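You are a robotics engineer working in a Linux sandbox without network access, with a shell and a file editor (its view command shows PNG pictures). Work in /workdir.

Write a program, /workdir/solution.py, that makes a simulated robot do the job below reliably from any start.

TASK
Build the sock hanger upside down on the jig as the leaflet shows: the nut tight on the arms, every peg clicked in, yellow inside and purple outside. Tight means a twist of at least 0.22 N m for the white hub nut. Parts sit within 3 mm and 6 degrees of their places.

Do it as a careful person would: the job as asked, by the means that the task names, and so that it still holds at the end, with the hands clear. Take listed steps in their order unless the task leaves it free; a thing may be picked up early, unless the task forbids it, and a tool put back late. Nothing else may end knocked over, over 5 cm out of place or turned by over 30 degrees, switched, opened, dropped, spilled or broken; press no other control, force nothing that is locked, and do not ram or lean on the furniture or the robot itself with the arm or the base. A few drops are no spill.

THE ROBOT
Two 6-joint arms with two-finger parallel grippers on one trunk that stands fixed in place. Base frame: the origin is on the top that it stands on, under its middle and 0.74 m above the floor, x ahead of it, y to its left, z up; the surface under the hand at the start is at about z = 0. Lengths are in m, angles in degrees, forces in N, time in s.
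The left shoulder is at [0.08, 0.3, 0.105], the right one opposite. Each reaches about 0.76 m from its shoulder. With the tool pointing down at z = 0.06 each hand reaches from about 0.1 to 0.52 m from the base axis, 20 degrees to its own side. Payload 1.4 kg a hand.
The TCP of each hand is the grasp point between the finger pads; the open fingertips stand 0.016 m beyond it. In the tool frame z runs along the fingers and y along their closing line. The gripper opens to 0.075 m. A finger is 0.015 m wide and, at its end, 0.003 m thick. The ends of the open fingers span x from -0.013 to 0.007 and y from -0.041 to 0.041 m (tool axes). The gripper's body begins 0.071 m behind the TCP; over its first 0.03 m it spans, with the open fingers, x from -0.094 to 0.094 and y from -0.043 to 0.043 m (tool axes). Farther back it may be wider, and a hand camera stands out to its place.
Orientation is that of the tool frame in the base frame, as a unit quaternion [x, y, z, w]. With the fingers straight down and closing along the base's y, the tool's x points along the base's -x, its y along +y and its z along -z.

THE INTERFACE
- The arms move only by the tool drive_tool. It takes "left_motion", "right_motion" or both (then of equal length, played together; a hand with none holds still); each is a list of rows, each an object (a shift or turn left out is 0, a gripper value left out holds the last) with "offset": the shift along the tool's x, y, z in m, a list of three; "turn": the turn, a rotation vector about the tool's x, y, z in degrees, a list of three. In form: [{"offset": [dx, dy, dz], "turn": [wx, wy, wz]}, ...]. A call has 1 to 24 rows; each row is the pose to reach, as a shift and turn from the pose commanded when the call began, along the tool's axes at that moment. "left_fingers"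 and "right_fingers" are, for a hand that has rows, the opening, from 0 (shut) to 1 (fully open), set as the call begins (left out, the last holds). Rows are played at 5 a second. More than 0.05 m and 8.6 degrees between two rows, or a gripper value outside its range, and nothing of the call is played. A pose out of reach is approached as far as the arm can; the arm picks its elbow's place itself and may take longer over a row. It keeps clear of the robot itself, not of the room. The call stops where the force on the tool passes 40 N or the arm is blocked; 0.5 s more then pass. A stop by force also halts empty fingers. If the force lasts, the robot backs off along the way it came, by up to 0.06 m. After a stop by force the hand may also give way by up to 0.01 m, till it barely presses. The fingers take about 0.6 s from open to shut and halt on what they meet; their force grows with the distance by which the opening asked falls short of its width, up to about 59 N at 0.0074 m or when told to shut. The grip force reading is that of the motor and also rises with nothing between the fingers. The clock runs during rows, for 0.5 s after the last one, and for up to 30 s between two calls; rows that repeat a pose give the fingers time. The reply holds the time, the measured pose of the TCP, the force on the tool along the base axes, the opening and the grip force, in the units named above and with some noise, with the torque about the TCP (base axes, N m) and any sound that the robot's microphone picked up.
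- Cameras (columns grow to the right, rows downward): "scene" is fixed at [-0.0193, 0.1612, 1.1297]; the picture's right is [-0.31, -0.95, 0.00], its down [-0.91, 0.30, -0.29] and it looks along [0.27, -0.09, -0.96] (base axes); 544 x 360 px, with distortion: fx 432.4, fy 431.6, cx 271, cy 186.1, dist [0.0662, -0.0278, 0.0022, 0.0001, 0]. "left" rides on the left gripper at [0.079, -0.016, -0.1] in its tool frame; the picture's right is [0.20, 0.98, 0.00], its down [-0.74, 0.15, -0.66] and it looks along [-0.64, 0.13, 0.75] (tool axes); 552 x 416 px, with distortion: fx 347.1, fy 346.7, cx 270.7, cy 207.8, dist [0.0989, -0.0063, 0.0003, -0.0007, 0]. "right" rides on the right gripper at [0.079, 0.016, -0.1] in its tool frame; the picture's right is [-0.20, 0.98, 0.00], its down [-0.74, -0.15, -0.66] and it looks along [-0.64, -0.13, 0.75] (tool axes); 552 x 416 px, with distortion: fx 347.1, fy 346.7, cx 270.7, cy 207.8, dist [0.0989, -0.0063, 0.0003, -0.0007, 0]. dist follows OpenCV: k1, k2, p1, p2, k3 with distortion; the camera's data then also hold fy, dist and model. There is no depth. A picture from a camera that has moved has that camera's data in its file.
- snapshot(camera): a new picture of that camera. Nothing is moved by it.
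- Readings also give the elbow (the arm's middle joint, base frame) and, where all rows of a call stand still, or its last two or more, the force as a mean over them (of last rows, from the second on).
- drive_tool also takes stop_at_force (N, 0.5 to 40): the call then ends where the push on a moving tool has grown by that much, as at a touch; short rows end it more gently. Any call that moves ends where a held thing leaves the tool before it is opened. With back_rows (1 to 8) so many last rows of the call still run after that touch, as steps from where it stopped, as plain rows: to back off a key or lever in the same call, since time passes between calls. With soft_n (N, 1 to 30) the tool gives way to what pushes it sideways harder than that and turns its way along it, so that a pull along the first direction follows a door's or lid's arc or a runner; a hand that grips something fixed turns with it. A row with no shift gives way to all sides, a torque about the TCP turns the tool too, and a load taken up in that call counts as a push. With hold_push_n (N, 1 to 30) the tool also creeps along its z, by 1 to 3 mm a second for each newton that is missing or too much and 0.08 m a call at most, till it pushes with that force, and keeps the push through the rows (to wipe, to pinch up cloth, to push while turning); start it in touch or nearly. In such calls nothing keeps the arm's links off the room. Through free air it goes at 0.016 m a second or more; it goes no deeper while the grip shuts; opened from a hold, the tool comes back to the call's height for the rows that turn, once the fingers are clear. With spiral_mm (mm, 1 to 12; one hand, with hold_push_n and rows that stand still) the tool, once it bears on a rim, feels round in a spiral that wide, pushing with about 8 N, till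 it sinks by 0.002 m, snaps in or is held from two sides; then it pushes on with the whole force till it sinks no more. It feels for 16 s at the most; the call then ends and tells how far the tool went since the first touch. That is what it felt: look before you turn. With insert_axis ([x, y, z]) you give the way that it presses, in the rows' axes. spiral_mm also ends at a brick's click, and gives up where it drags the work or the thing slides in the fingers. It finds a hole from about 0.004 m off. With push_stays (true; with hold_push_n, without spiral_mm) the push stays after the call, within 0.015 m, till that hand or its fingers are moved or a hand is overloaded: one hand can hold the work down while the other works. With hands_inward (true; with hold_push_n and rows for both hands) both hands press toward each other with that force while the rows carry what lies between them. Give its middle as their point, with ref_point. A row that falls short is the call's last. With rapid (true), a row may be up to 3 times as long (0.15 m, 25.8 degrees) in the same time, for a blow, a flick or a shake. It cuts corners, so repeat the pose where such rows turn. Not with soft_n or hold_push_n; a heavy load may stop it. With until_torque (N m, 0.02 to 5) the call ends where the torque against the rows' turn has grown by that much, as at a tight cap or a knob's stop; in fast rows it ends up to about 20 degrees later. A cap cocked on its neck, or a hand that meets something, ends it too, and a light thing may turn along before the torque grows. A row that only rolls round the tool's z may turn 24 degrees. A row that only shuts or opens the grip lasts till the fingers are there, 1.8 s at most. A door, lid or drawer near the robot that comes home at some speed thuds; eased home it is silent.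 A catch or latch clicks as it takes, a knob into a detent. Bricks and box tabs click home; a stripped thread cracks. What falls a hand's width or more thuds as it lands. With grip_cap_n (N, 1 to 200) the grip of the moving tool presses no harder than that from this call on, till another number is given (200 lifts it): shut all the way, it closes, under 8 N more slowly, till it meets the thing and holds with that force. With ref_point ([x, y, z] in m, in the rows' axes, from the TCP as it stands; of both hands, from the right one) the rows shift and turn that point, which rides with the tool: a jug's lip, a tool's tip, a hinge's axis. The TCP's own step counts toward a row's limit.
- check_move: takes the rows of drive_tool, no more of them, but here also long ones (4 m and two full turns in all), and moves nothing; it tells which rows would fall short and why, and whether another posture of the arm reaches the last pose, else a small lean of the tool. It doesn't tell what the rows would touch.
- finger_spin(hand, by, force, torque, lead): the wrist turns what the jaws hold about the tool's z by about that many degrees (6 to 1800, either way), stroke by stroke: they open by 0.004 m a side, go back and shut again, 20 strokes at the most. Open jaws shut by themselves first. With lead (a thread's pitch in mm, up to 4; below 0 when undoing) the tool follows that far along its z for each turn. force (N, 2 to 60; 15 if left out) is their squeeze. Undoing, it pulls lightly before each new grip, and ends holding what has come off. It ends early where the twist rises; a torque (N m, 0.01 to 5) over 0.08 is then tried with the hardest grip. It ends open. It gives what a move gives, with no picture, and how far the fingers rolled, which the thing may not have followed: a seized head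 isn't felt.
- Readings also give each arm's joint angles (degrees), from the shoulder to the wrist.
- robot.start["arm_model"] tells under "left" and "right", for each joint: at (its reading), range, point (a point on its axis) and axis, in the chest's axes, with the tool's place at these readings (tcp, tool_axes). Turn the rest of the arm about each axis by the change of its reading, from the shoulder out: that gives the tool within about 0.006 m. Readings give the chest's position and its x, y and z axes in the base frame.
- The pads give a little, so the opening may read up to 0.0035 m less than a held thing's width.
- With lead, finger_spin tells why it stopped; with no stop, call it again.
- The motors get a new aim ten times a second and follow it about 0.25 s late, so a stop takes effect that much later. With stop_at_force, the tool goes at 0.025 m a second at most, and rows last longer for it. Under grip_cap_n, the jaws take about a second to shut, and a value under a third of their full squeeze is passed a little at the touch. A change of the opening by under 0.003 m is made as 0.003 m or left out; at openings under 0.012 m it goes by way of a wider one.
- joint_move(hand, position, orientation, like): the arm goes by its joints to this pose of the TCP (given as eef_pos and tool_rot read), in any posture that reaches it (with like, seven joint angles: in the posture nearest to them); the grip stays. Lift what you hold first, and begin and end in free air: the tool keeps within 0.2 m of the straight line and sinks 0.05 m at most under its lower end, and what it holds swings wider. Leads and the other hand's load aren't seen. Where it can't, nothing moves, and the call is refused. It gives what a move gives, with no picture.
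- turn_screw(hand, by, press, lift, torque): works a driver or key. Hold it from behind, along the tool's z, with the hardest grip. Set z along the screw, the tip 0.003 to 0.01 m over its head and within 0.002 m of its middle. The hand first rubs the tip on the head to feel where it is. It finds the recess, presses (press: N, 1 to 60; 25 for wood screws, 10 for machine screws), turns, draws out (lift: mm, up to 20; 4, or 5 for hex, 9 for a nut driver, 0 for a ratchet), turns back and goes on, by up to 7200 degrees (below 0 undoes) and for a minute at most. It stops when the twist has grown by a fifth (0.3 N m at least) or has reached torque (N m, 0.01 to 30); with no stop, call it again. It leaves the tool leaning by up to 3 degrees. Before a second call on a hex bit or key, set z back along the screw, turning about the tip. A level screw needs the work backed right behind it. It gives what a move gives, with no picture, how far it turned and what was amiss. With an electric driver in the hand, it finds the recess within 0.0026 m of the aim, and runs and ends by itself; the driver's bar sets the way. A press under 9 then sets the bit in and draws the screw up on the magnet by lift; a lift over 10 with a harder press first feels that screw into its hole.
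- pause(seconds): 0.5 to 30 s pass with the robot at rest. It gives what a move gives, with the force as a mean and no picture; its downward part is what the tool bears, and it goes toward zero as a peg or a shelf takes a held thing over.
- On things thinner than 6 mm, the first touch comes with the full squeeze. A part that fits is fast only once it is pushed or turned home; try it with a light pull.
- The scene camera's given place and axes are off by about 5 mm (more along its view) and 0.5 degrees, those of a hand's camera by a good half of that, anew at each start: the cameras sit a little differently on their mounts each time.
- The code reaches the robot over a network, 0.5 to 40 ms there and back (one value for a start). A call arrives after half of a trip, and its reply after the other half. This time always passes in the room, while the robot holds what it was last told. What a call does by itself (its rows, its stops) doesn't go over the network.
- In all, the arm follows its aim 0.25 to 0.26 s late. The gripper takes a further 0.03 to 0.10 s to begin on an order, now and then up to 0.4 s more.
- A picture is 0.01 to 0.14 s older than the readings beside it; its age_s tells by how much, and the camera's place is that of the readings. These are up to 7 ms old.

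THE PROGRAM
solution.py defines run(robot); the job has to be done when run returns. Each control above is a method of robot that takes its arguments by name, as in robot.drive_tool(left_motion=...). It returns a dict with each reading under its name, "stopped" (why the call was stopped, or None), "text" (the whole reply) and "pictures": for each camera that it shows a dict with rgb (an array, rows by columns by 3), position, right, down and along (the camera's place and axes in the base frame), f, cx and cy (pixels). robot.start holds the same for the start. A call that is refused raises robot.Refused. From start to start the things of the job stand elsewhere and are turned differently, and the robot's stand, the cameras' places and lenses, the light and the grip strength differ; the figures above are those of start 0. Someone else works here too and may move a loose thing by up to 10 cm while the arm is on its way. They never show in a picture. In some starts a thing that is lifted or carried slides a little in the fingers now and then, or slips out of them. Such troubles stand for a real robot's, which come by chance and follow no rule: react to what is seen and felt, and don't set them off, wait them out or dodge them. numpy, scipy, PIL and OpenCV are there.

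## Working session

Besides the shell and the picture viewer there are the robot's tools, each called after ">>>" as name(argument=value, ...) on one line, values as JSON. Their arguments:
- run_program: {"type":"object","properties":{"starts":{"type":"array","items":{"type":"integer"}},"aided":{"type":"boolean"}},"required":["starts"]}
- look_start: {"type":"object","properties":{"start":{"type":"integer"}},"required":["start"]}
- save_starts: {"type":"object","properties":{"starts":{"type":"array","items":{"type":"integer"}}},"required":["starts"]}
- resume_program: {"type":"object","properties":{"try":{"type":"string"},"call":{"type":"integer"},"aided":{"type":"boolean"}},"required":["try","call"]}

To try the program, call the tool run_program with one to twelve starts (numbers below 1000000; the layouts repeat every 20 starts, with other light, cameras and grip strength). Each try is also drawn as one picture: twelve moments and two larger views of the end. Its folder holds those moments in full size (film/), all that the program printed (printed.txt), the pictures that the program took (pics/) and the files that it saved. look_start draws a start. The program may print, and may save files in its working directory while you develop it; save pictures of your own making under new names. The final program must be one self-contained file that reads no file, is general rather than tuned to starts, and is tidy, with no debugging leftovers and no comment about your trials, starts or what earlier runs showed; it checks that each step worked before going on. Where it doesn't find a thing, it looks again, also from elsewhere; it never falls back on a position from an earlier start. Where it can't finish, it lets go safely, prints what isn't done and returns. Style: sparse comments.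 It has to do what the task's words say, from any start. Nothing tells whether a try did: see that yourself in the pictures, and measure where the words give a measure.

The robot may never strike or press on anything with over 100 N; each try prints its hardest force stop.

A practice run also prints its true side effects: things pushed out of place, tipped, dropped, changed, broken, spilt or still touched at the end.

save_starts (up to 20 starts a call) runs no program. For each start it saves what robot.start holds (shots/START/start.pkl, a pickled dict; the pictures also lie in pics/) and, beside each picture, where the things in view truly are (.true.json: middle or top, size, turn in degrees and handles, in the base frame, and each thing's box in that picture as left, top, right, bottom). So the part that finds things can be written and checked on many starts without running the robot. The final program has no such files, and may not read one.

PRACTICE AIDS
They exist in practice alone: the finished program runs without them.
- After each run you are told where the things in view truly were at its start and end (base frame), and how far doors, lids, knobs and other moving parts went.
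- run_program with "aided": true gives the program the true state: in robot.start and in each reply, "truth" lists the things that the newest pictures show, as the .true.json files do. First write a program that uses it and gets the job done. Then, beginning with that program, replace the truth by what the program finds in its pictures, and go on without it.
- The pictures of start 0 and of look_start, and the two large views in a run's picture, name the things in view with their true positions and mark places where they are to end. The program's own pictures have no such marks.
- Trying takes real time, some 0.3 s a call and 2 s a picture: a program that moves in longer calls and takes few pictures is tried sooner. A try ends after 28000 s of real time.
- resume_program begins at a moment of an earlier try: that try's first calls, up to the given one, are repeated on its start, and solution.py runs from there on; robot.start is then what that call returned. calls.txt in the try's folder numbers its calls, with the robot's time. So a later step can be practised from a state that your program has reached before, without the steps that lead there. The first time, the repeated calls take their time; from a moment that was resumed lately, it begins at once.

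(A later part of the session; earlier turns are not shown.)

View /workdir/v/a.png

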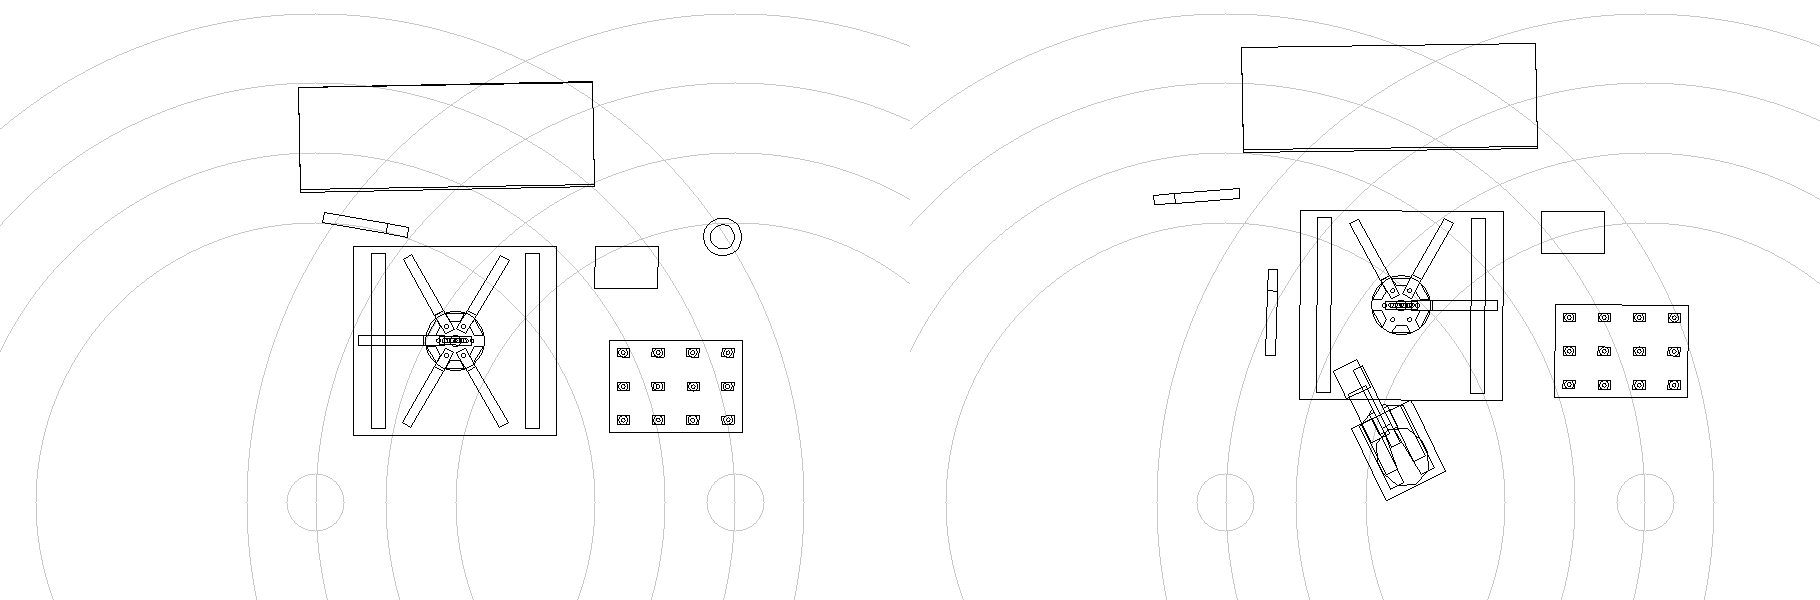

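```bash
cd /workdir && wc -l src/*.py dev/*.py && cat dev/mk.sh
```

```text
   180 src/kin.py
   114 src/look.py
    90 src/models.py
   301 src/motion.py
   254 src/plan.py
   132 src/shape.py
   373 src/task.py
   185 src/vision.py
   659 src/world.py
     9 dev/c1.py
    13 dev/c10.py
    14 dev/c11.py
    13 dev/c12.py
     7 dev/c13.py
    26 dev/c2.py
    18 dev/c3.py
    16 dev/c4.py
    44 dev/c5.py
    12 dev/c6.py
    21 dev/c7.py
    23 dev/c8.py
    39 dev/c9.py
     9 dev/common.py
     9 dev/ed.py
    16 dev/g1.py
    14 dev/g2.py
    12 dev/g3.py
    31 dev/g4.py
    11 dev/g5.py
   162 dev/geo.py
    14 dev/h1.py
    42 dev/h2.py
    12 dev/ih.py
    14 dev/k1.py
    13 dev/k2.py
    10 dev/k3.py
     6 dev/k4.py
    15 dev/k5.py
   146 dev/kin_old.py
    16 dev/mos.py
    84 dev/off.py
    12 dev/p1.py
    17 dev/p2.py
    12 dev/p3.py
    74 dev/rec.py
     7 dev/res.py
   117 dev/shape_old.py
    12 dev/sv.py
    22 dev/t1.py
    13 dev/t2.py
    23 dev/t3.py
    38 dev/t4.py
     4 dev/t5.py
   269 dev/task_v1.py
    57 dev/x1.py
    27 dev/x2.py
    27 dev/x3.py
    19 dev/x4.py
    17 dev/x5.py
    11 dev/x6.py
    18 dev/x7.py
    20 dev/x8.py
    21 dev/x9.py
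    45 dev/xlib.py
  4061 total
#!/bin/bash
# mk.sh [extra files]: dev build
cd /workdir; cat src/{kin,shape,models,vision,world,motion,plan,look}.py "$@" dev/rec.py > solution.py; python3 -B -c "import solution"
```

```bash
cd /workdir && cat src/task.py
```

```text
# ----------------------------------------------------------------- the job

GRIP_PLAY = spread(0.6, 0.3, 0.6, 0.5, 2, 0.5)
SEAT_PLAY = {HUB: spread(0.4, 0.4, 0.1, 0.2, 0.2, 1), ARM: spread(0.4, 0.4, 0.1, 0.4, 0.2, 1.5),
             NUT: spread(0.3, 0.3, 3, 1, 1, 1), PEG: spread(0.3, 0.3, 0.2, 1, 1, 3)}
RELEASE_PLAY = spread(0.7, 0.7, 1.2, 0.4, 1.5, 2)
ENTERED = {HUB: 0.004, ARM: 0.0028, NUT: 0.007, PEG: 0.008}
SPIRAL = [np.interp(k, (0, 18, 23), (0.3, 1, 0)) * direction(55 * k) for k in range(24)]
CLICK_FORCES = (8, 14, 20, 26, 32)
NUT_START, PITCH, NUT_GAPE = 0.027, 0.002, 0.046
TIGHT = 0.5  # N m as read, which includes up to 0.15 of joint friction
FULL_GRIP, LIGHT_GRIP = 200, 14


class Builder:
    def __init__(self, robot):
        self.world = World(Belief())
        self.hands = left, right = [Hand(robot, self.world, side) for side in SIDE]
        left.other, right.other = right, left
        self.lookout = Lookout(self.world, self.hands)
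        self.look, self.sight = self.lookout.look, self.lookout.sight
        self.tight = False

    def approach(self, part, hand, grasp):
        """Bring the open fingers up to a part, and return the pose at which they are to shut."""
        planned = part.pose

        def tool(back):
            if not part.known or (np.array(gap(part.pose, planned)) > (0.008, 6)).any():
                raise Stale(f"the {part} lies otherwise than thought")
            return part.pose @ grasp.entry @ pose(None, (0, 0, -back))

        if not (part.parent or self.sight(part, [hand])):
            self.world.lose(part)
        hand.travel(tool(STANDOFF), grasp.opening)
        try:
            self.look(hand)
            hand.settle(tool(0.018), 0.0015)
            self.look(hand)
            return tool(0)
        except Setback:
            hand.back_off()
            raise

    def pick(self, part, hand, grasp):
        goal, rise = self.approach(part, hand, grasp), self.world.sunk(part) + HOVER
        try:
            hand.slide(goal, 0.005)
            hand.settle(goal, 0.002)
            if gap(hand.pose, goal)[0] > 0.005:
                raise Setback(f"the fingers did not get round the {part}")
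            hand.set_fingers(grasp.width + 0.004)
            before = hand.pose
            width = hand.set_fingers(0.0, rows=4, grip_cap_n=FULL_GRIP)
            note("gripped", part, width, grasp.width, gap(hand.pose, goal))  # DEV
            if not -0.004 < width - grasp.width < 0.002:
                raise Setback(f"the grip on the {part} failed")
        except Setback:
            hand.set_fingers(grasp.opening)
            part.unsettle(4)
            hand.back_off()
            raise
        self.world.former_places.append(part.centre)
        part.hand_to(hand)
        slip = part.local @ grasp.tool
        slip = pose(rotation(rotvec(slip[:3, :3]) * (0, 1, 0)), slip[:3, 3] * (1, 0, 1))
        part.local = slip @ inv(grasp.tool)
        dragged = np.r_[(inv(before) @ hand.pose)[:3, 3], 0, 0, 0]
        part.loosen(GRIP_PLAY + np.outer(dragged, dragged) / 2, hand.pose)
        if grasp.entry is not grasp.tool:
            part.put(hand.pose @ inv(grasp.tool), SLIP + 4 * GRIP_PLAY, hand.pose, hand)
        hand.load = part
        hand.slide(shifted(hand.pose, UP * rise), 0.005)
        self.look(hand)

    def hover(self, part, hand, seat):
        """Hold the part over its seat, high enough for the camera to see how it lies in the hand."""
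        room = Room(hand)
        tools = [shifted(seat.pose, UP * (seat.depth + HOVER * k)) @ inv(part.local)
                 for k in range(1, 7)]
        hand.travel(min(tools, key=lambda T: (
            self.world.obscured(hand, T) + 3 * T[2, 3] + (room.pose_clearance(T) < 0.002))))
        self.look(hand)

    def insert(self, part, hand, seat):
        """Lower the part into its seat, rubbing it round in a spiral if it stands on the rim."""
        def tool(height):
            return shifted(seat.pose, height * UP) @ inv(part.local)

        def miss():
            return part.pose[:3, 3] - seat.pose[:3, 3]

        hand.slide(tool(seat.depth + 0.005))
        self.look(hand)
        hand.settle(tool(seat.depth + 0.003), 0.0006 if seat.depth else 0.002)
        for radius in (0.0, 0.005, 0.008):
            for aim in np.arange(miss()[2] - 0.015, -0.015, -0.015).clip(0):
                hand.slide(tool(aim), 0.003)
                if miss()[2] > aim + 0.005:
                    break
            if not seat.depth:
                return True
            ways = SPIRAL if radius else SPIRAL[:len(SHAKE)]
            hand.push([shifted(tool(max(miss()[2] - 0.006, 0)), radius * way) for way in ways],
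                      part.pose[:3, 3], [2 if radius else 3] * (len(ways) - 2) + [1, 1], shake=not radius)
            self.look(hand)
            note("down", radius, miss() * 1000)  # DEV
            entered = miss()[2] < ENTERED[part.kind]
            if part.kind is PEG and seat.final and (entered or radius):
                entered = self.click(hand, shifted(tool(0), miss() * (1, 1, 0) * bool(radius)))
            if entered:
                return True
        hand.slide(shifted(hand.pose, UP * (seat.depth + HOVER - miss()[2])))
        return False

    def click(self, hand, T):
        """Press the held peg ever harder until it snaps in."""
        point, snaps = hand.load.pose[:3, 3], hand.sounds.count("snap")
        for force in CLICK_FORCES:
            hand.push(T, point, [force] * 2)
            if hand.sounds.count("snap") > snaps:
                break
        hand.push(T, point, [force + 2, force + 2, *np.linspace(force, 1, 5), 1])
        note("click", force, hand.sounds.count("snap") - snaps, hand.load.pose[2, 3] - point[2])  # DEV
        return hand.sounds.count("snap") > snaps

    def set_down(self, part, hand, seat):
        grip = part.local
        self.hover(part, hand, seat)
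        if (np.array(gap(part.local, grip)) > (0.004, 4)).any():
            raise Stale(f"the {part} has slid in the fingers")
        if not self.insert(part, hand, seat):
            part.loosen(SLIP / 4, hand.pose)
            seat.holder.unsettle(1.0)
            hand.doubt(0.03)
            raise Setback(f"the {part} does not go in")
        hand.load = None
        part.hand_to(seat.holder)
        if seat.depth:
            part.loosen(RELEASE_PLAY)
        else:
            part.lay(seat.pose, 4, 5)
        if part.kind is PEG and seat.depth:
            self.seat(part, seat)
        hand.set_fingers(hand.posture.opening + LET_GO)
        hand.back_off()
        view = self.look(hand)
        if seat.depth and part.kind is not PEG:
            self.confirm(part, seat, view)

    def seat(self, part, seat):
        part.put(seat.pose, SEAT_PLAY[part.kind], parent=seat.holder)
        part.seat = seat if seat.final else None

    def confirm(self, part, seat, view=None):
        """Count a part as mounted once it is seen to sit in its seat."""
        if not (view and part.seen_in is view or part.known and self.sight(part)):
            self.world.lose(part)
            raise Setback(f"the {part} is not in its place")
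        shift, turn = gap(part.pose, seat.pose)[0], angle(part.pose[:3, 0], seat.pose[:3, 0])
        note("seated", part, (part.pose - seat.pose)[:3, 3] * 1000, turn)  # DEV
        if shift > ENTERED[part.kind] + 0.001 or turn > (2.5 if part.kind is ARM else 6):
            raise Setback(f"the {part} sits askew")
        self.seat(part, seat)

    def install(self, part, seats, shunned):
        """Bring a part to one of the seats, putting it down on the way as often as needed."""
        stops = []
        for _ in range(12):
            self.lookout.search([part], 8)
            if not part.known:
                raise Setback(f"the {part} was not found")
            planner = Planner(self.hands, part, shunned)
            weary = planner.held and shunned and len(shunned) % 3 == 0 and not stops
            move = None if weary else planner.best(seats, stops)
            if move is None and planner.held:
                move = planner.unload(stops)
            if move is None:
                raise Setback(f"the {part} can't be reached")
            note("move", part, move)  # DEV
            stops = move.stops
            try:
                if planner.held:
                    self.set_down(part, move.hand, move.seat)
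                else:
                    self.pick(part, move.hand, move.grasp)
            except Stale as stale:
                note("stale", stale)  # DEV
            except Setback:
                shunned.append((move.hand, move.grasp))
                raise
            if part.seat:
                return
        raise Setback(f"the {part} does not stay as it is put")

    def fill(self, parts, places):
        """Fill each place, a list of equally good seats, with one of the parts."""
        world = self.world
        shunned, failures = {part: [] for part in parts}, dict.fromkeys(parts, 0)
        while free := [part for part in parts if not part.seat]:
            empty = [place for place in places if not any(
                part.seat and gap(part.pose, place[0].pose)[0] < 0.01 for part in parts)]
            part, ready = free[0], [hand.load for hand in self.hands if hand.load]
            try:
                if not ready:
                    self.lookout.search(free, 3 if any(part.known for part in free) else 12)
                    rank = {part: failures[part] // 2 - (world.support(part.centre) > 0.05)
                            for part in free if part.known}
                    ready = [part for part in rank if rank[part] == min(rank.values())]
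                if not ready:
                    raise Setback(f"the {part} was not found")
                part, seats = next_pair(self.hands, ready, empty)
                self.install(part, seats, shunned[part])
            except Setback as setback:
                note("setback", setback)  # DEV
                failures[part] += 1
                if failures[part] > 8:
                    raise

    def recheck(self, parts):
        """Look at the mounted parts once more; those that have left their seats count as loose."""
        for part in parts:
            seat, part.seat = part.seat, None
            part.loosen(RELEASE_PLAY)
            with contextlib.suppress(Setback):
                self.confirm(part, seat)
        return all(part.seat for part in parts)

    def nut_height(self):
        return (inv(self.world.hub.pose) @ self.world.nut.pose)[2, 3]

    def about_stud(self, T, deg):
        """The pose T after it has been screwed down with the nut by so many degrees."""
        hub = self.world.hub.pose
        return shifted(spun(T, hub[:3, 2], -deg, hub[:3, 3]), -UP * PITCH * deg / 360)

    def swing(self, hand, start, first, last, push=0.0, **options):
        turns = np.linspace(first, last, int(abs(last - first) / 7) + 2)[1:]
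        hand.push([self.about_stud(start, deg) for deg in turns], self.world.nut.centre,
                  [push] * len(turns), **options)

    def stroke_plan(self):
        """The hand, its grip on the nut and the sweep of the longest turning stroke."""
        world, options = self.world, []
        turns = np.arange(0, 720, 10)
        drop = self.nut_height() - ARM_HEIGHT / 1000
        for hand, lean in itertools.product(self.hands, range(-40, 41, 10)):
            room = Room(hand, [world.nut, world.hub])
            grasp = next(pinches((0, 0, 0), direction(90), -UP, [lean], 34.4, floor=8))
            grips = [flat(0, 0, 0, -deg) @ grasp.tool for deg in turns[:36]]
            fine = [all(hand.solve(U)[1] > 4 for U in (T, T @ flat(0, 0, -STANDOFF, 0)))
                    and room.pose_clearance(shifted(T, -drop * UP), NUT_GAPE) > 0.002
                    for T in world.nut.pose @ grips] * 2
            for k, grip in enumerate(grips):
                sweep = min(10 * (fine[k:] + [False]).index(False) - 10, 165)
                options.append((sweep - 1.5 * abs(lean), hand, grip, sweep))
        _, hand, grip, sweep = max(options, key=lambda option: (option[3] > 20, option[0]))
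        if sweep <= 20:
            raise Setback("the nut can't be reached for turning")
        return hand, grip, sweep

    def stroke(self, hand, start, sweep, firm):
        """Turn the nut until it resists; a firm stroke goes in small steps, up to the full torque."""
        hand.set_fingers(0.0, rows=4, grip_cap_n=FULL_GRIP if firm else LIGHT_GRIP)
        if not firm:
            with contextlib.suppress(Setback):
                self.swing(hand, start, 0, sweep, 1.0, until_torque=0.12)
                return False
            return True
        deg, torques = 0, [0.0]
        while deg < sweep and min(torques[-2:]) < TIGHT and torques[-1] < 1.4 * TIGHT:
            deg += np.interp(torques[-1], (0.2, TIGHT), (3, 1))
            hand.push(self.about_stud(start, deg), self.world.nut.centre, [1, 1])
            torques.append(hand.reply[f"{hand.side}_moment"][2])
        note("torques", np.array(torques))  # DEV
        hand.push(self.about_stud(start, deg - torques[-1] * 6), self.world.nut.centre, [1, 1])
        return torques[-1] >= TIGHT

    def screw(self):
        """Run the nut down onto the arms and tighten it."""
        nut, firm = self.world.nut, False
        hand, grip, sweep = self.stroke_plan()
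        hand.travel(nut.pose @ grip @ flat(0, 0, -STANDOFF, 0), NUT_GAPE)
        self.look(hand)
        for _ in range(8 + 3200 // sweep):
            start = nut.pose @ grip
            hand.slide(start, 0.005)
            hand.settle(start, 0.001)
            try:
                resisted = self.stroke(hand, start, sweep, firm)
            finally:
                hand.set_fingers(NUT_GAPE)
            self.swing(hand, start, wrap(heading(start[:3, 1]) - heading(hand.pose[:3, 1])), 0)
            hand.resync()
            nut.loosen(spread(0.1, 0.1, 1.5, 0.3, 0.3, 0))
            self.look(hand)
            note("stroke", sweep, firm, resisted, self.nut_height())  # DEV
            if firm and resisted:
                break
            firm = resisted
        else:
            raise Setback("the nut does not come tight")
        hand.back_off()
        nut.loosen(spread(0.1, 0.1, 1.5, 0.3, 0.3, 0))
        self.sight(nut)
        note("tight", self.nut_height())  # DEV
        if self.nut_height() > ARM_HEIGHT / 1000 + 0.002:
            raise Setback("the nut binds above the arms")
        self.tight = True

    def mount(self, parts, places):
        for _ in range(3):
            self.fill(parts, places)
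            if self.recheck(parts):
                return
        self.fill(parts, places)

    def build(self):
        world = self.world
        self.lookout.survey()
        self.lookout.calibrate()
        # Tightening turns the hub to the end of its play, so it is set down halfway there.
        self.fill([world.hub], [[Seat(world.jig, flat(0, 0, JIG_TOP / 1000, yaw - 0.7), 0.058, True)
                                 for yaw in (0, 180)]])
        if not world.nut.seat:  # DEV
          self.mount(world.arms, [
            [Seat(world.hub, flat(*direction(yaw) * PIN_RADIUS / 1000, yaw), 0.009, True)]
            for yaw in range(0, 360, 60)])
        self.fill([world.nut], [[Seat(world.hub, flat(0, 0, NUT_START, yaw), 0.014, True)
                                 for yaw in range(0, 360, 15)]])
        note("mark")  # DEV
        for attempt in itertools.count(1):
            try:
                if not self.tight:
                    self.screw()
                break
            except Setback as setback:
                note("setback", setback)  # DEV
                if attempt > 2:
                    raise
        for part in (world.hub, *world.arms):
            part.loosen(SEAT_PLAY[part.kind])
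        for colour, x in PEG_HOLES.items():
            self.fill([peg for peg in world.pegs if peg.colour == colour], [
                [Seat(arm, flat(x / 1000, 0, ARM_HEIGHT / 1000, yaw), STEM / 1000, True)
                 for yaw in (0, 180)] for arm in world.arms])

    def withdraw(self):
        """Put down whatever is held and take the hands away."""
        for hand in self.hands * 3:
            with contextlib.suppress(Setback):
                if hand.load and (move := Planner(self.hands, hand.load).unload()):
                    self.set_down(hand.load, hand, move.seat)
                hand.park()

    def undone(self):
        missing = [str(part) for part in self.world.parts if not part.seat]
        steps = [f"{missing.count(name)} x {name} not mounted" for name in dict.fromkeys(missing)]
        return steps + ["nut not tight"] * (not self.tight)


def run(robot):
    builder = Builder(robot)
    DEV["builder"] = builder  # DEV
    try:
        builder.build()
    except Setback as setback:
        print(f"Stopped: {setback}.")
    builder.withdraw()
    undone = builder.undone()
    print("Not done: " + ", ".join(undone) if undone else "The sock hanger is built.")
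```

```bash
cd /workdir && cat src/motion.py
```

```text
# ------------------------------------------------------------------ motion

STAND = Shape([lathe([(58, 0), (58, 50), (45, 130)], n=10), box(-120, 30, -30, 30, 0, 700),
               *(lathe([(42, 0), (42, 75)], 60, y, 10) for y in (-300, 300)),
               *(box(20, 90, y - 100, y + 100, 0, 3) for y in (-300, 300))], step=3)
WALL = Shape([box(0, 900, -1500, 1500, 0, 1500)], step=500)
LEVERS = np.radians([0.5, 0.45, 0.4, 0.28, 0.2, 0.14])
PARKED = np.array([-50.0, -15.0, 100.0, 70.0, 90.0, 0.0])
FRICTION_LAG = np.array([0.15, 0.15, 0.22, 0.16, 0.16, 0.22])
SHAKE = np.outer(np.linspace(0.6, 0, 10) * (-1) ** np.arange(10), (1, 1, -1, 1, -1, 1))
STANDOFF = 0.03
COMPLIANCE = np.array([0.74, 0.77, 0.74, 6.2, 7.0, 6.0])  # degrees per N m


class Setback(Exception):
    """A step did not work out."""


class Stale(Setback):
    """A plan no longer fits what is seen."""


@functools.lru_cache(maxsize=None)
def hand_shape(side, opening_mm):
    y = -16 * SIDE[side]
    fingers = [(solid + (0, opening_mm / 2, 0)) * (1, s, 1)
               for solid in FINGER_SOLIDS for s in (1, -1)]
    return Shape([*fingers, box(-99, 8, -47, 47, -103, -59), box(62, 99, y - 19, y + 19, -123, -84),
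                  lathe([(35, -205), (35, -103)], x=-44, n=8),
                  box(-10, 62, y - 14, y + 14, -126, -97)], step=1.0)


class Room:
    """All that one arm has to keep clear of, as it is known just now."""

    def __init__(self, hand, skip=()):
        self.hand, world, other = hand, hand.world, hand.other
        items = [(thing.kind.shape, thing.pose, 0.005 * (thing is world.leaflet))
                 for thing in world.present() if thing not in (*skip, hand.load)]
        parked, self.other_links = other.links(PARKED)
        items += [(STAND, np.eye(4), 0.0), (other.shape(), parked, 0.04)]
        if world.leaflet.known:
            axes = world.axes()
            back = apply(inv(axes) @ world.leaflet.pose, LEAFLET.shape.corners)[:, 0].max()
            items.append((WALL, axes @ flat(back, 0, 0, 0), 0.0))
        self.items = [(shape, inv(T), apply(T, shape.probes), extra) for shape, T, extra in items]
        self.centres = np.array([apply(T, shape.centre) for shape, T, _ in items])
        self.radii = np.array([shape.radius + extra for shape, _, extra in items])

    def clearance(self, shape, T, cap=0.02):
        back, probes = inv(T), apply(T, shape.probes)
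        least = min(cap, probes[:, 2].min())
        bounds = shape.distance(apply(back, self.centres)) - self.radii
        for k in np.flatnonzero(bounds < cap):
            obstacle, into, points, extra = self.items[k]
            least = min(least, obstacle.clearance(apply(into, probes), cap + extra) - extra,
                        shape.clearance(apply(back, points), cap + extra) - extra)
        return least

    def link_clearance(self, links, tool, shape):
        apart = np.linalg.norm(links[:, None] - self.other_links, axis=2) - LINK_RADII
        least = min((apart.min(1) - LINK_RADII).min() - 0.02,
                    (shape.distance(apply(inv(tool), self.other_links)) - LINK_RADII).min() - 0.01,
                    (np.linalg.norm(apply(inv(tool), links[:4, None]) - shape.probes, axis=2).min(1)
                     - LINK_RADII[:4]).min())
        moving, radii = links[2:], LINK_RADII[2:]
        bounds = np.linalg.norm(moving[:, None] - self.centres, axis=2) - self.radii
        for k in np.flatnonzero(bounds.min(0) < 0.07):
            obstacle, into, _, extra = self.items[k]
            least = min(least, (obstacle.distance(apply(into, moving)) - radii).min() - extra)
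        return least

    def pose_clearance(self, T, opening=None, loaded=True):
        q, room = self.hand.solve(T)
        return self.arm_clearance(q, opening, loaded, T) if room > 1 else -1.0

    def arm_clearance(self, q, opening=None, loaded=True, T=None):
        shape, load = self.hand.shape(opening), self.hand.load
        tool, links = self.hand.links(q)
        tool = tool if T is None else T
        least = self.clearance(shape, tool)
        if load and loaded:
            least = min(least, self.clearance(load.kind.shape, tool @ load.local))
        return least if least < -0.005 else min(least, self.link_clearance(links, tool, shape))

    def route(self, start, goal):
        """Waypoints in joint space, from a roadmap whose edges are checked as they are needed."""
        ends = np.array([start, goal])
        tight = np.array([self.arm_clearance(q) for q in ends]) - 0.001

        def free(q):
            away = np.linalg.norm((q - ends) * LEVERS, axis=1)
            needed = min(0.012, (tight + 0.2 * (away - 0.03).clip(0)).min())
            return self.arm_clearance(q) >= needed

        def passable(a, b):
            count = math.ceil(np.linalg.norm((b - a) * LEVERS) / 0.012) + 1
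            order = np.argsort(np.arange(1, count + 1) * 0.618034 % 1) + 0.5
            return all(free(a + (b - a) * k / count) for k in order)

        if passable(start, goal):
            return [goal]
        nodes = np.array([*ends, *(q for end in ends for q in self._detours(end) if free(q))])
        lengths = np.linalg.norm((nodes[:, None] - nodes) * LEVERS, axis=2) + 0.05
        checked = set()
        for _ in range(600):
            cost, before = dijkstra(lengths, indices=1, return_predecessors=True)
            if np.isinf(cost[0]):
                break
            path = [0]
            while path[-1] != 1:
                path.append(before[path[-1]])
            for a, b in zip(path, path[1:]):
                if (a, b) not in checked and not passable(nodes[a], nodes[b]):
                    lengths[a, b] = lengths[b, a] = 0
                    break
                checked.add((a, b))
            else:
                return list(nodes[path[1:]])
        raise Setback("no clear way")

    def _detours(self, q):
        hand, rng = self.hand, self.hand.world.rng
        tool = hand.links(q)[0]
        out = direction(-SIDE[hand.side] * q[0])
        poses = [shifted(tool, d * way) for d in (0.02, 0.05, 0.1) for way in (UP, -tool[:3, 2])]
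        poses += [shifted(tool, (0.04 + yaw % 60 / 700) * direction(yaw) + z * UP)
                  for yaw in range(0, 360, 30) for z in (0.01, 0.1)]
        for _ in range(60):
            size = rng.uniform(0.2, 1)
            leant = spun(tool, np.cross(out, UP), size * rng.uniform(-10, 45), tool[:3, 3])
            poses.append(shifted(leant, size * (0.17 * UP + rng.normal(0, 0.04, 3))))
        joints, room = hand.solve(np.array(poses))
        tucked = [(q[0], *arm, 90, roll) for arm in ((-10, 100, 65), (5, 80, 60), (0, 75, 40))
                  for roll in (q[5], 0)]
        return [*joints[room > 2][:36], *np.array(tucked)]


class Hand(Linkage):
    """Drives one arm to true poses."""

    def __init__(self, robot, world, side):
        super().__init__(world.belief, side)
        self.robot, self.world = robot, world
        self.reply, self.exact, self.sounds = robot.start, False, ""
        self.read(robot.start)
        self.command = self.posture.joints

    def shape(self, opening=None):
        opening = self.posture.opening if opening is None else opening
        return hand_shape(self.side, math.ceil(opening * 500) * 2)

    def solve(self, T):
        return inverse(self.side, inv(self.base) @ T, self.bias)

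    def joints_for(self, T):
        q, room = self.solve(T)
        if room < 0:
            raise Setback("out of reach")
        return q + self.bias - self.bias_at(q)

    def call(self, control, **arguments):
        try:
            self.reply = getattr(self.robot, control)(**arguments)
        except self.robot.Refused as refusal:
            raise Setback(str(refusal)) from refusal
        self.read(self.reply)
        self.sounds += str(self.reply.get("heard", ""))
        return self.reply

    def play(self, path, opening=None, **options):
        """Play joint positions as rows."""
        if opening is not None:
            options[f"{self.side}_fingers"] = float(np.clip(opening / 0.075, 0, 1))
        for first in range(0, len(path), 24):
            back = inv(forward(self.side, self.command))
            moves = [back @ forward(self.side, q) for q in path[first:first + 24]]
            options[f"{self.side}_motion"] = [
                {"offset": move[:3, 3].tolist(), "turn": np.degrees(rotvec(move[:3, :3])).tolist()}
                for move in moves]
            reply = self.call("drive_tool", **options)
            self.command = path[first:first + 24][-1]
            trouble = reply["stopped"] or next((key for key in reply if "reach" in key), None)
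            note("play", self, trouble)  # DEV
            if trouble:
                self.command, self.exact = self.posture.joints, False
            if self.load and self.posture.opening < 0.002:
                trouble = f"the {self.load} slipped out"
                self.world.lose(self.load)
                self.load = None
            if trouble:
                raise Setback(trouble)

    def rows(self, start, goal):
        for count in itertools.count(1):
            path = np.linspace(start, goal, count + 1)
            poses = [forward(self.side, q) for q in path]
            if (np.array(list(map(gap, poses, poses[1:]))) < (0.035, 7.5)).all():
                return list(path[1:])

    def resync(self):
        """Make the commanded pose known again after the robot has set it by itself."""
        T = forward(self.side, self.command)
        with contextlib.suppress(Setback):
            if not self.exact:
                self.call("joint_move", hand=self.side, position=T[:3, 3].tolist(),
                          orientation=Rotation.from_matrix(T[:3, :3]).as_quat().tolist(),
                          like=list(self.reply[f"{self.side}_joint angles"]))
            self.exact = True

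    def travel(self, goal, opening=None):
        """Go to a pose or to joint angles by a way that touches nothing."""
        if goal is not PARKED:
            self.other.park()
        goal = self.joints_for(goal) if np.ndim(goal) == 2 else np.array(goal, float)
        if opening is not None and abs(opening - self.posture.opening) > 0.002:
            self.free_fingers(opening)
        path = [self.command]
        for q in Room(self).route(self.posture.joints, goal):
            path += [*self.rows(path[-1], q), q]
        self.play(path[1:])
        self.resync()

    def free_fingers(self, opening):
        """Set the opening, after drawing back as far as it takes to have room for that."""
        room, widths = Room(self), np.linspace(self.posture.opening, opening, 3)[1:]
        for rise in (0.0, 0.03, 0.06, 0.1):
            for T in (self.pose @ flat(0, 0, -rise, 0), shifted(self.pose, rise * UP)):
                if all(room.pose_clearance(T, width) > 0.005 for width in widths):
                    if rise:
                        self.travel(T)
                    return self.set_fingers(opening, 1)
        self.park()
        return self.set_fingers(opening, 1)

    def park(self):
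        if abs(self.posture.joints - PARKED).max() > 3:
            self.travel(PARKED)

    def slide(self, T, pace=0.01, opening=None, **options):
        """Go straight to a nearby pose, leading each joint by the lag that friction causes."""
        distance, turn = gap(self.pose, T)
        count = math.ceil(max(distance / pace, turn / 5, 0.1))
        self.trace([between(self.pose, T, (k + 1) / count) for k in range(count)],
                   opening, **options)

    def back_off(self):
        for distance in (STANDOFF, STANDOFF / 2):
            with contextlib.suppress(Setback):
                return self.slide(self.pose @ pose(None, (0, 0, -distance)), 0.006)
        return None

    def trace(self, poses, opening=None, **options):
        last, path = self.posture.joints, [self.command]
        lead = np.clip((self.command - last) / FRICTION_LAG, -1, 1)
        for q in map(self.joints_for, poses):
            lead, last = np.clip(lead + (q - last) / 0.05, -1, 1), q
            path += self.rows(path[-1], q + lead * FRICTION_LAG)
        self.play(path[1:] + path[-1:], opening, **options)

    def strain(self, q, point, force, torque=(0, 0, 0)):
        """How far the command has to lie beyond q for the soft joints to push at a point."""
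        _, points, axes = chain(self.side, q + self.bias)
        J = twists(apply(self.base, points) - point, axes @ self.base[:3, :3].T)
        return COMPLIANCE * np.degrees(J.T @ np.r_[force, torque])

    def push(self, poses, point, forces, shake=False, **options):
        """Go through the poses, or stay at one, pressing straight down with each force in turn."""
        path = [self.command]
        for k, T in enumerate(np.broadcast_to(poses, (len(forces), 4, 4))):
            q = self.joints_for(T) + shake * SHAKE[min(k, len(SHAKE) - 1)]
            path += self.rows(path[-1], q + self.strain(q, point, -forces[k] * UP))
        self.play(path[1:], **options)

    def settle(self, T, tolerance=0.0006):
        """Shake the joints about a pose, ever less, so that friction leaves them in the middle."""
        for attempt in range(4):
            q = self.joints_for(T)
            self.play(self.rows(self.command, q) + list(q + SHAKE * (1 + attempt / 3)))
            note("settle", (T - self.pose)[:3, 3] * 1000)  # DEV
            if np.linalg.norm((T - self.pose)[:3, 3] * (1, 1, 0.15)) < tolerance:
                break

    def sees(self, T, pts):
        """Which points the camera would have in view, past the hand and its load, from T."""
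        pts, eye = apply(inv(T), pts), self.camera.local[:3, 3]
        x, y, z = apply(inv(self.camera.local), pts).T
        shown = (abs(x) < 0.7 * z) & (abs(y) < 0.53 * z)
        for thing in filter(None, (*self.parts, self.load)):
            back = inv(thing.local)
            shown &= ~thing.kind.shape.blocks(apply(back, eye), apply(back, pts))
        return shown

    def set_fingers(self, opening, rows=2, **options):
        self.play([self.command] * rows, opening, **options)
        return self.posture.opening

    def picture(self):
        return View(self.robot.snapshot(camera=self.side)["pictures"][self.side], self)
```

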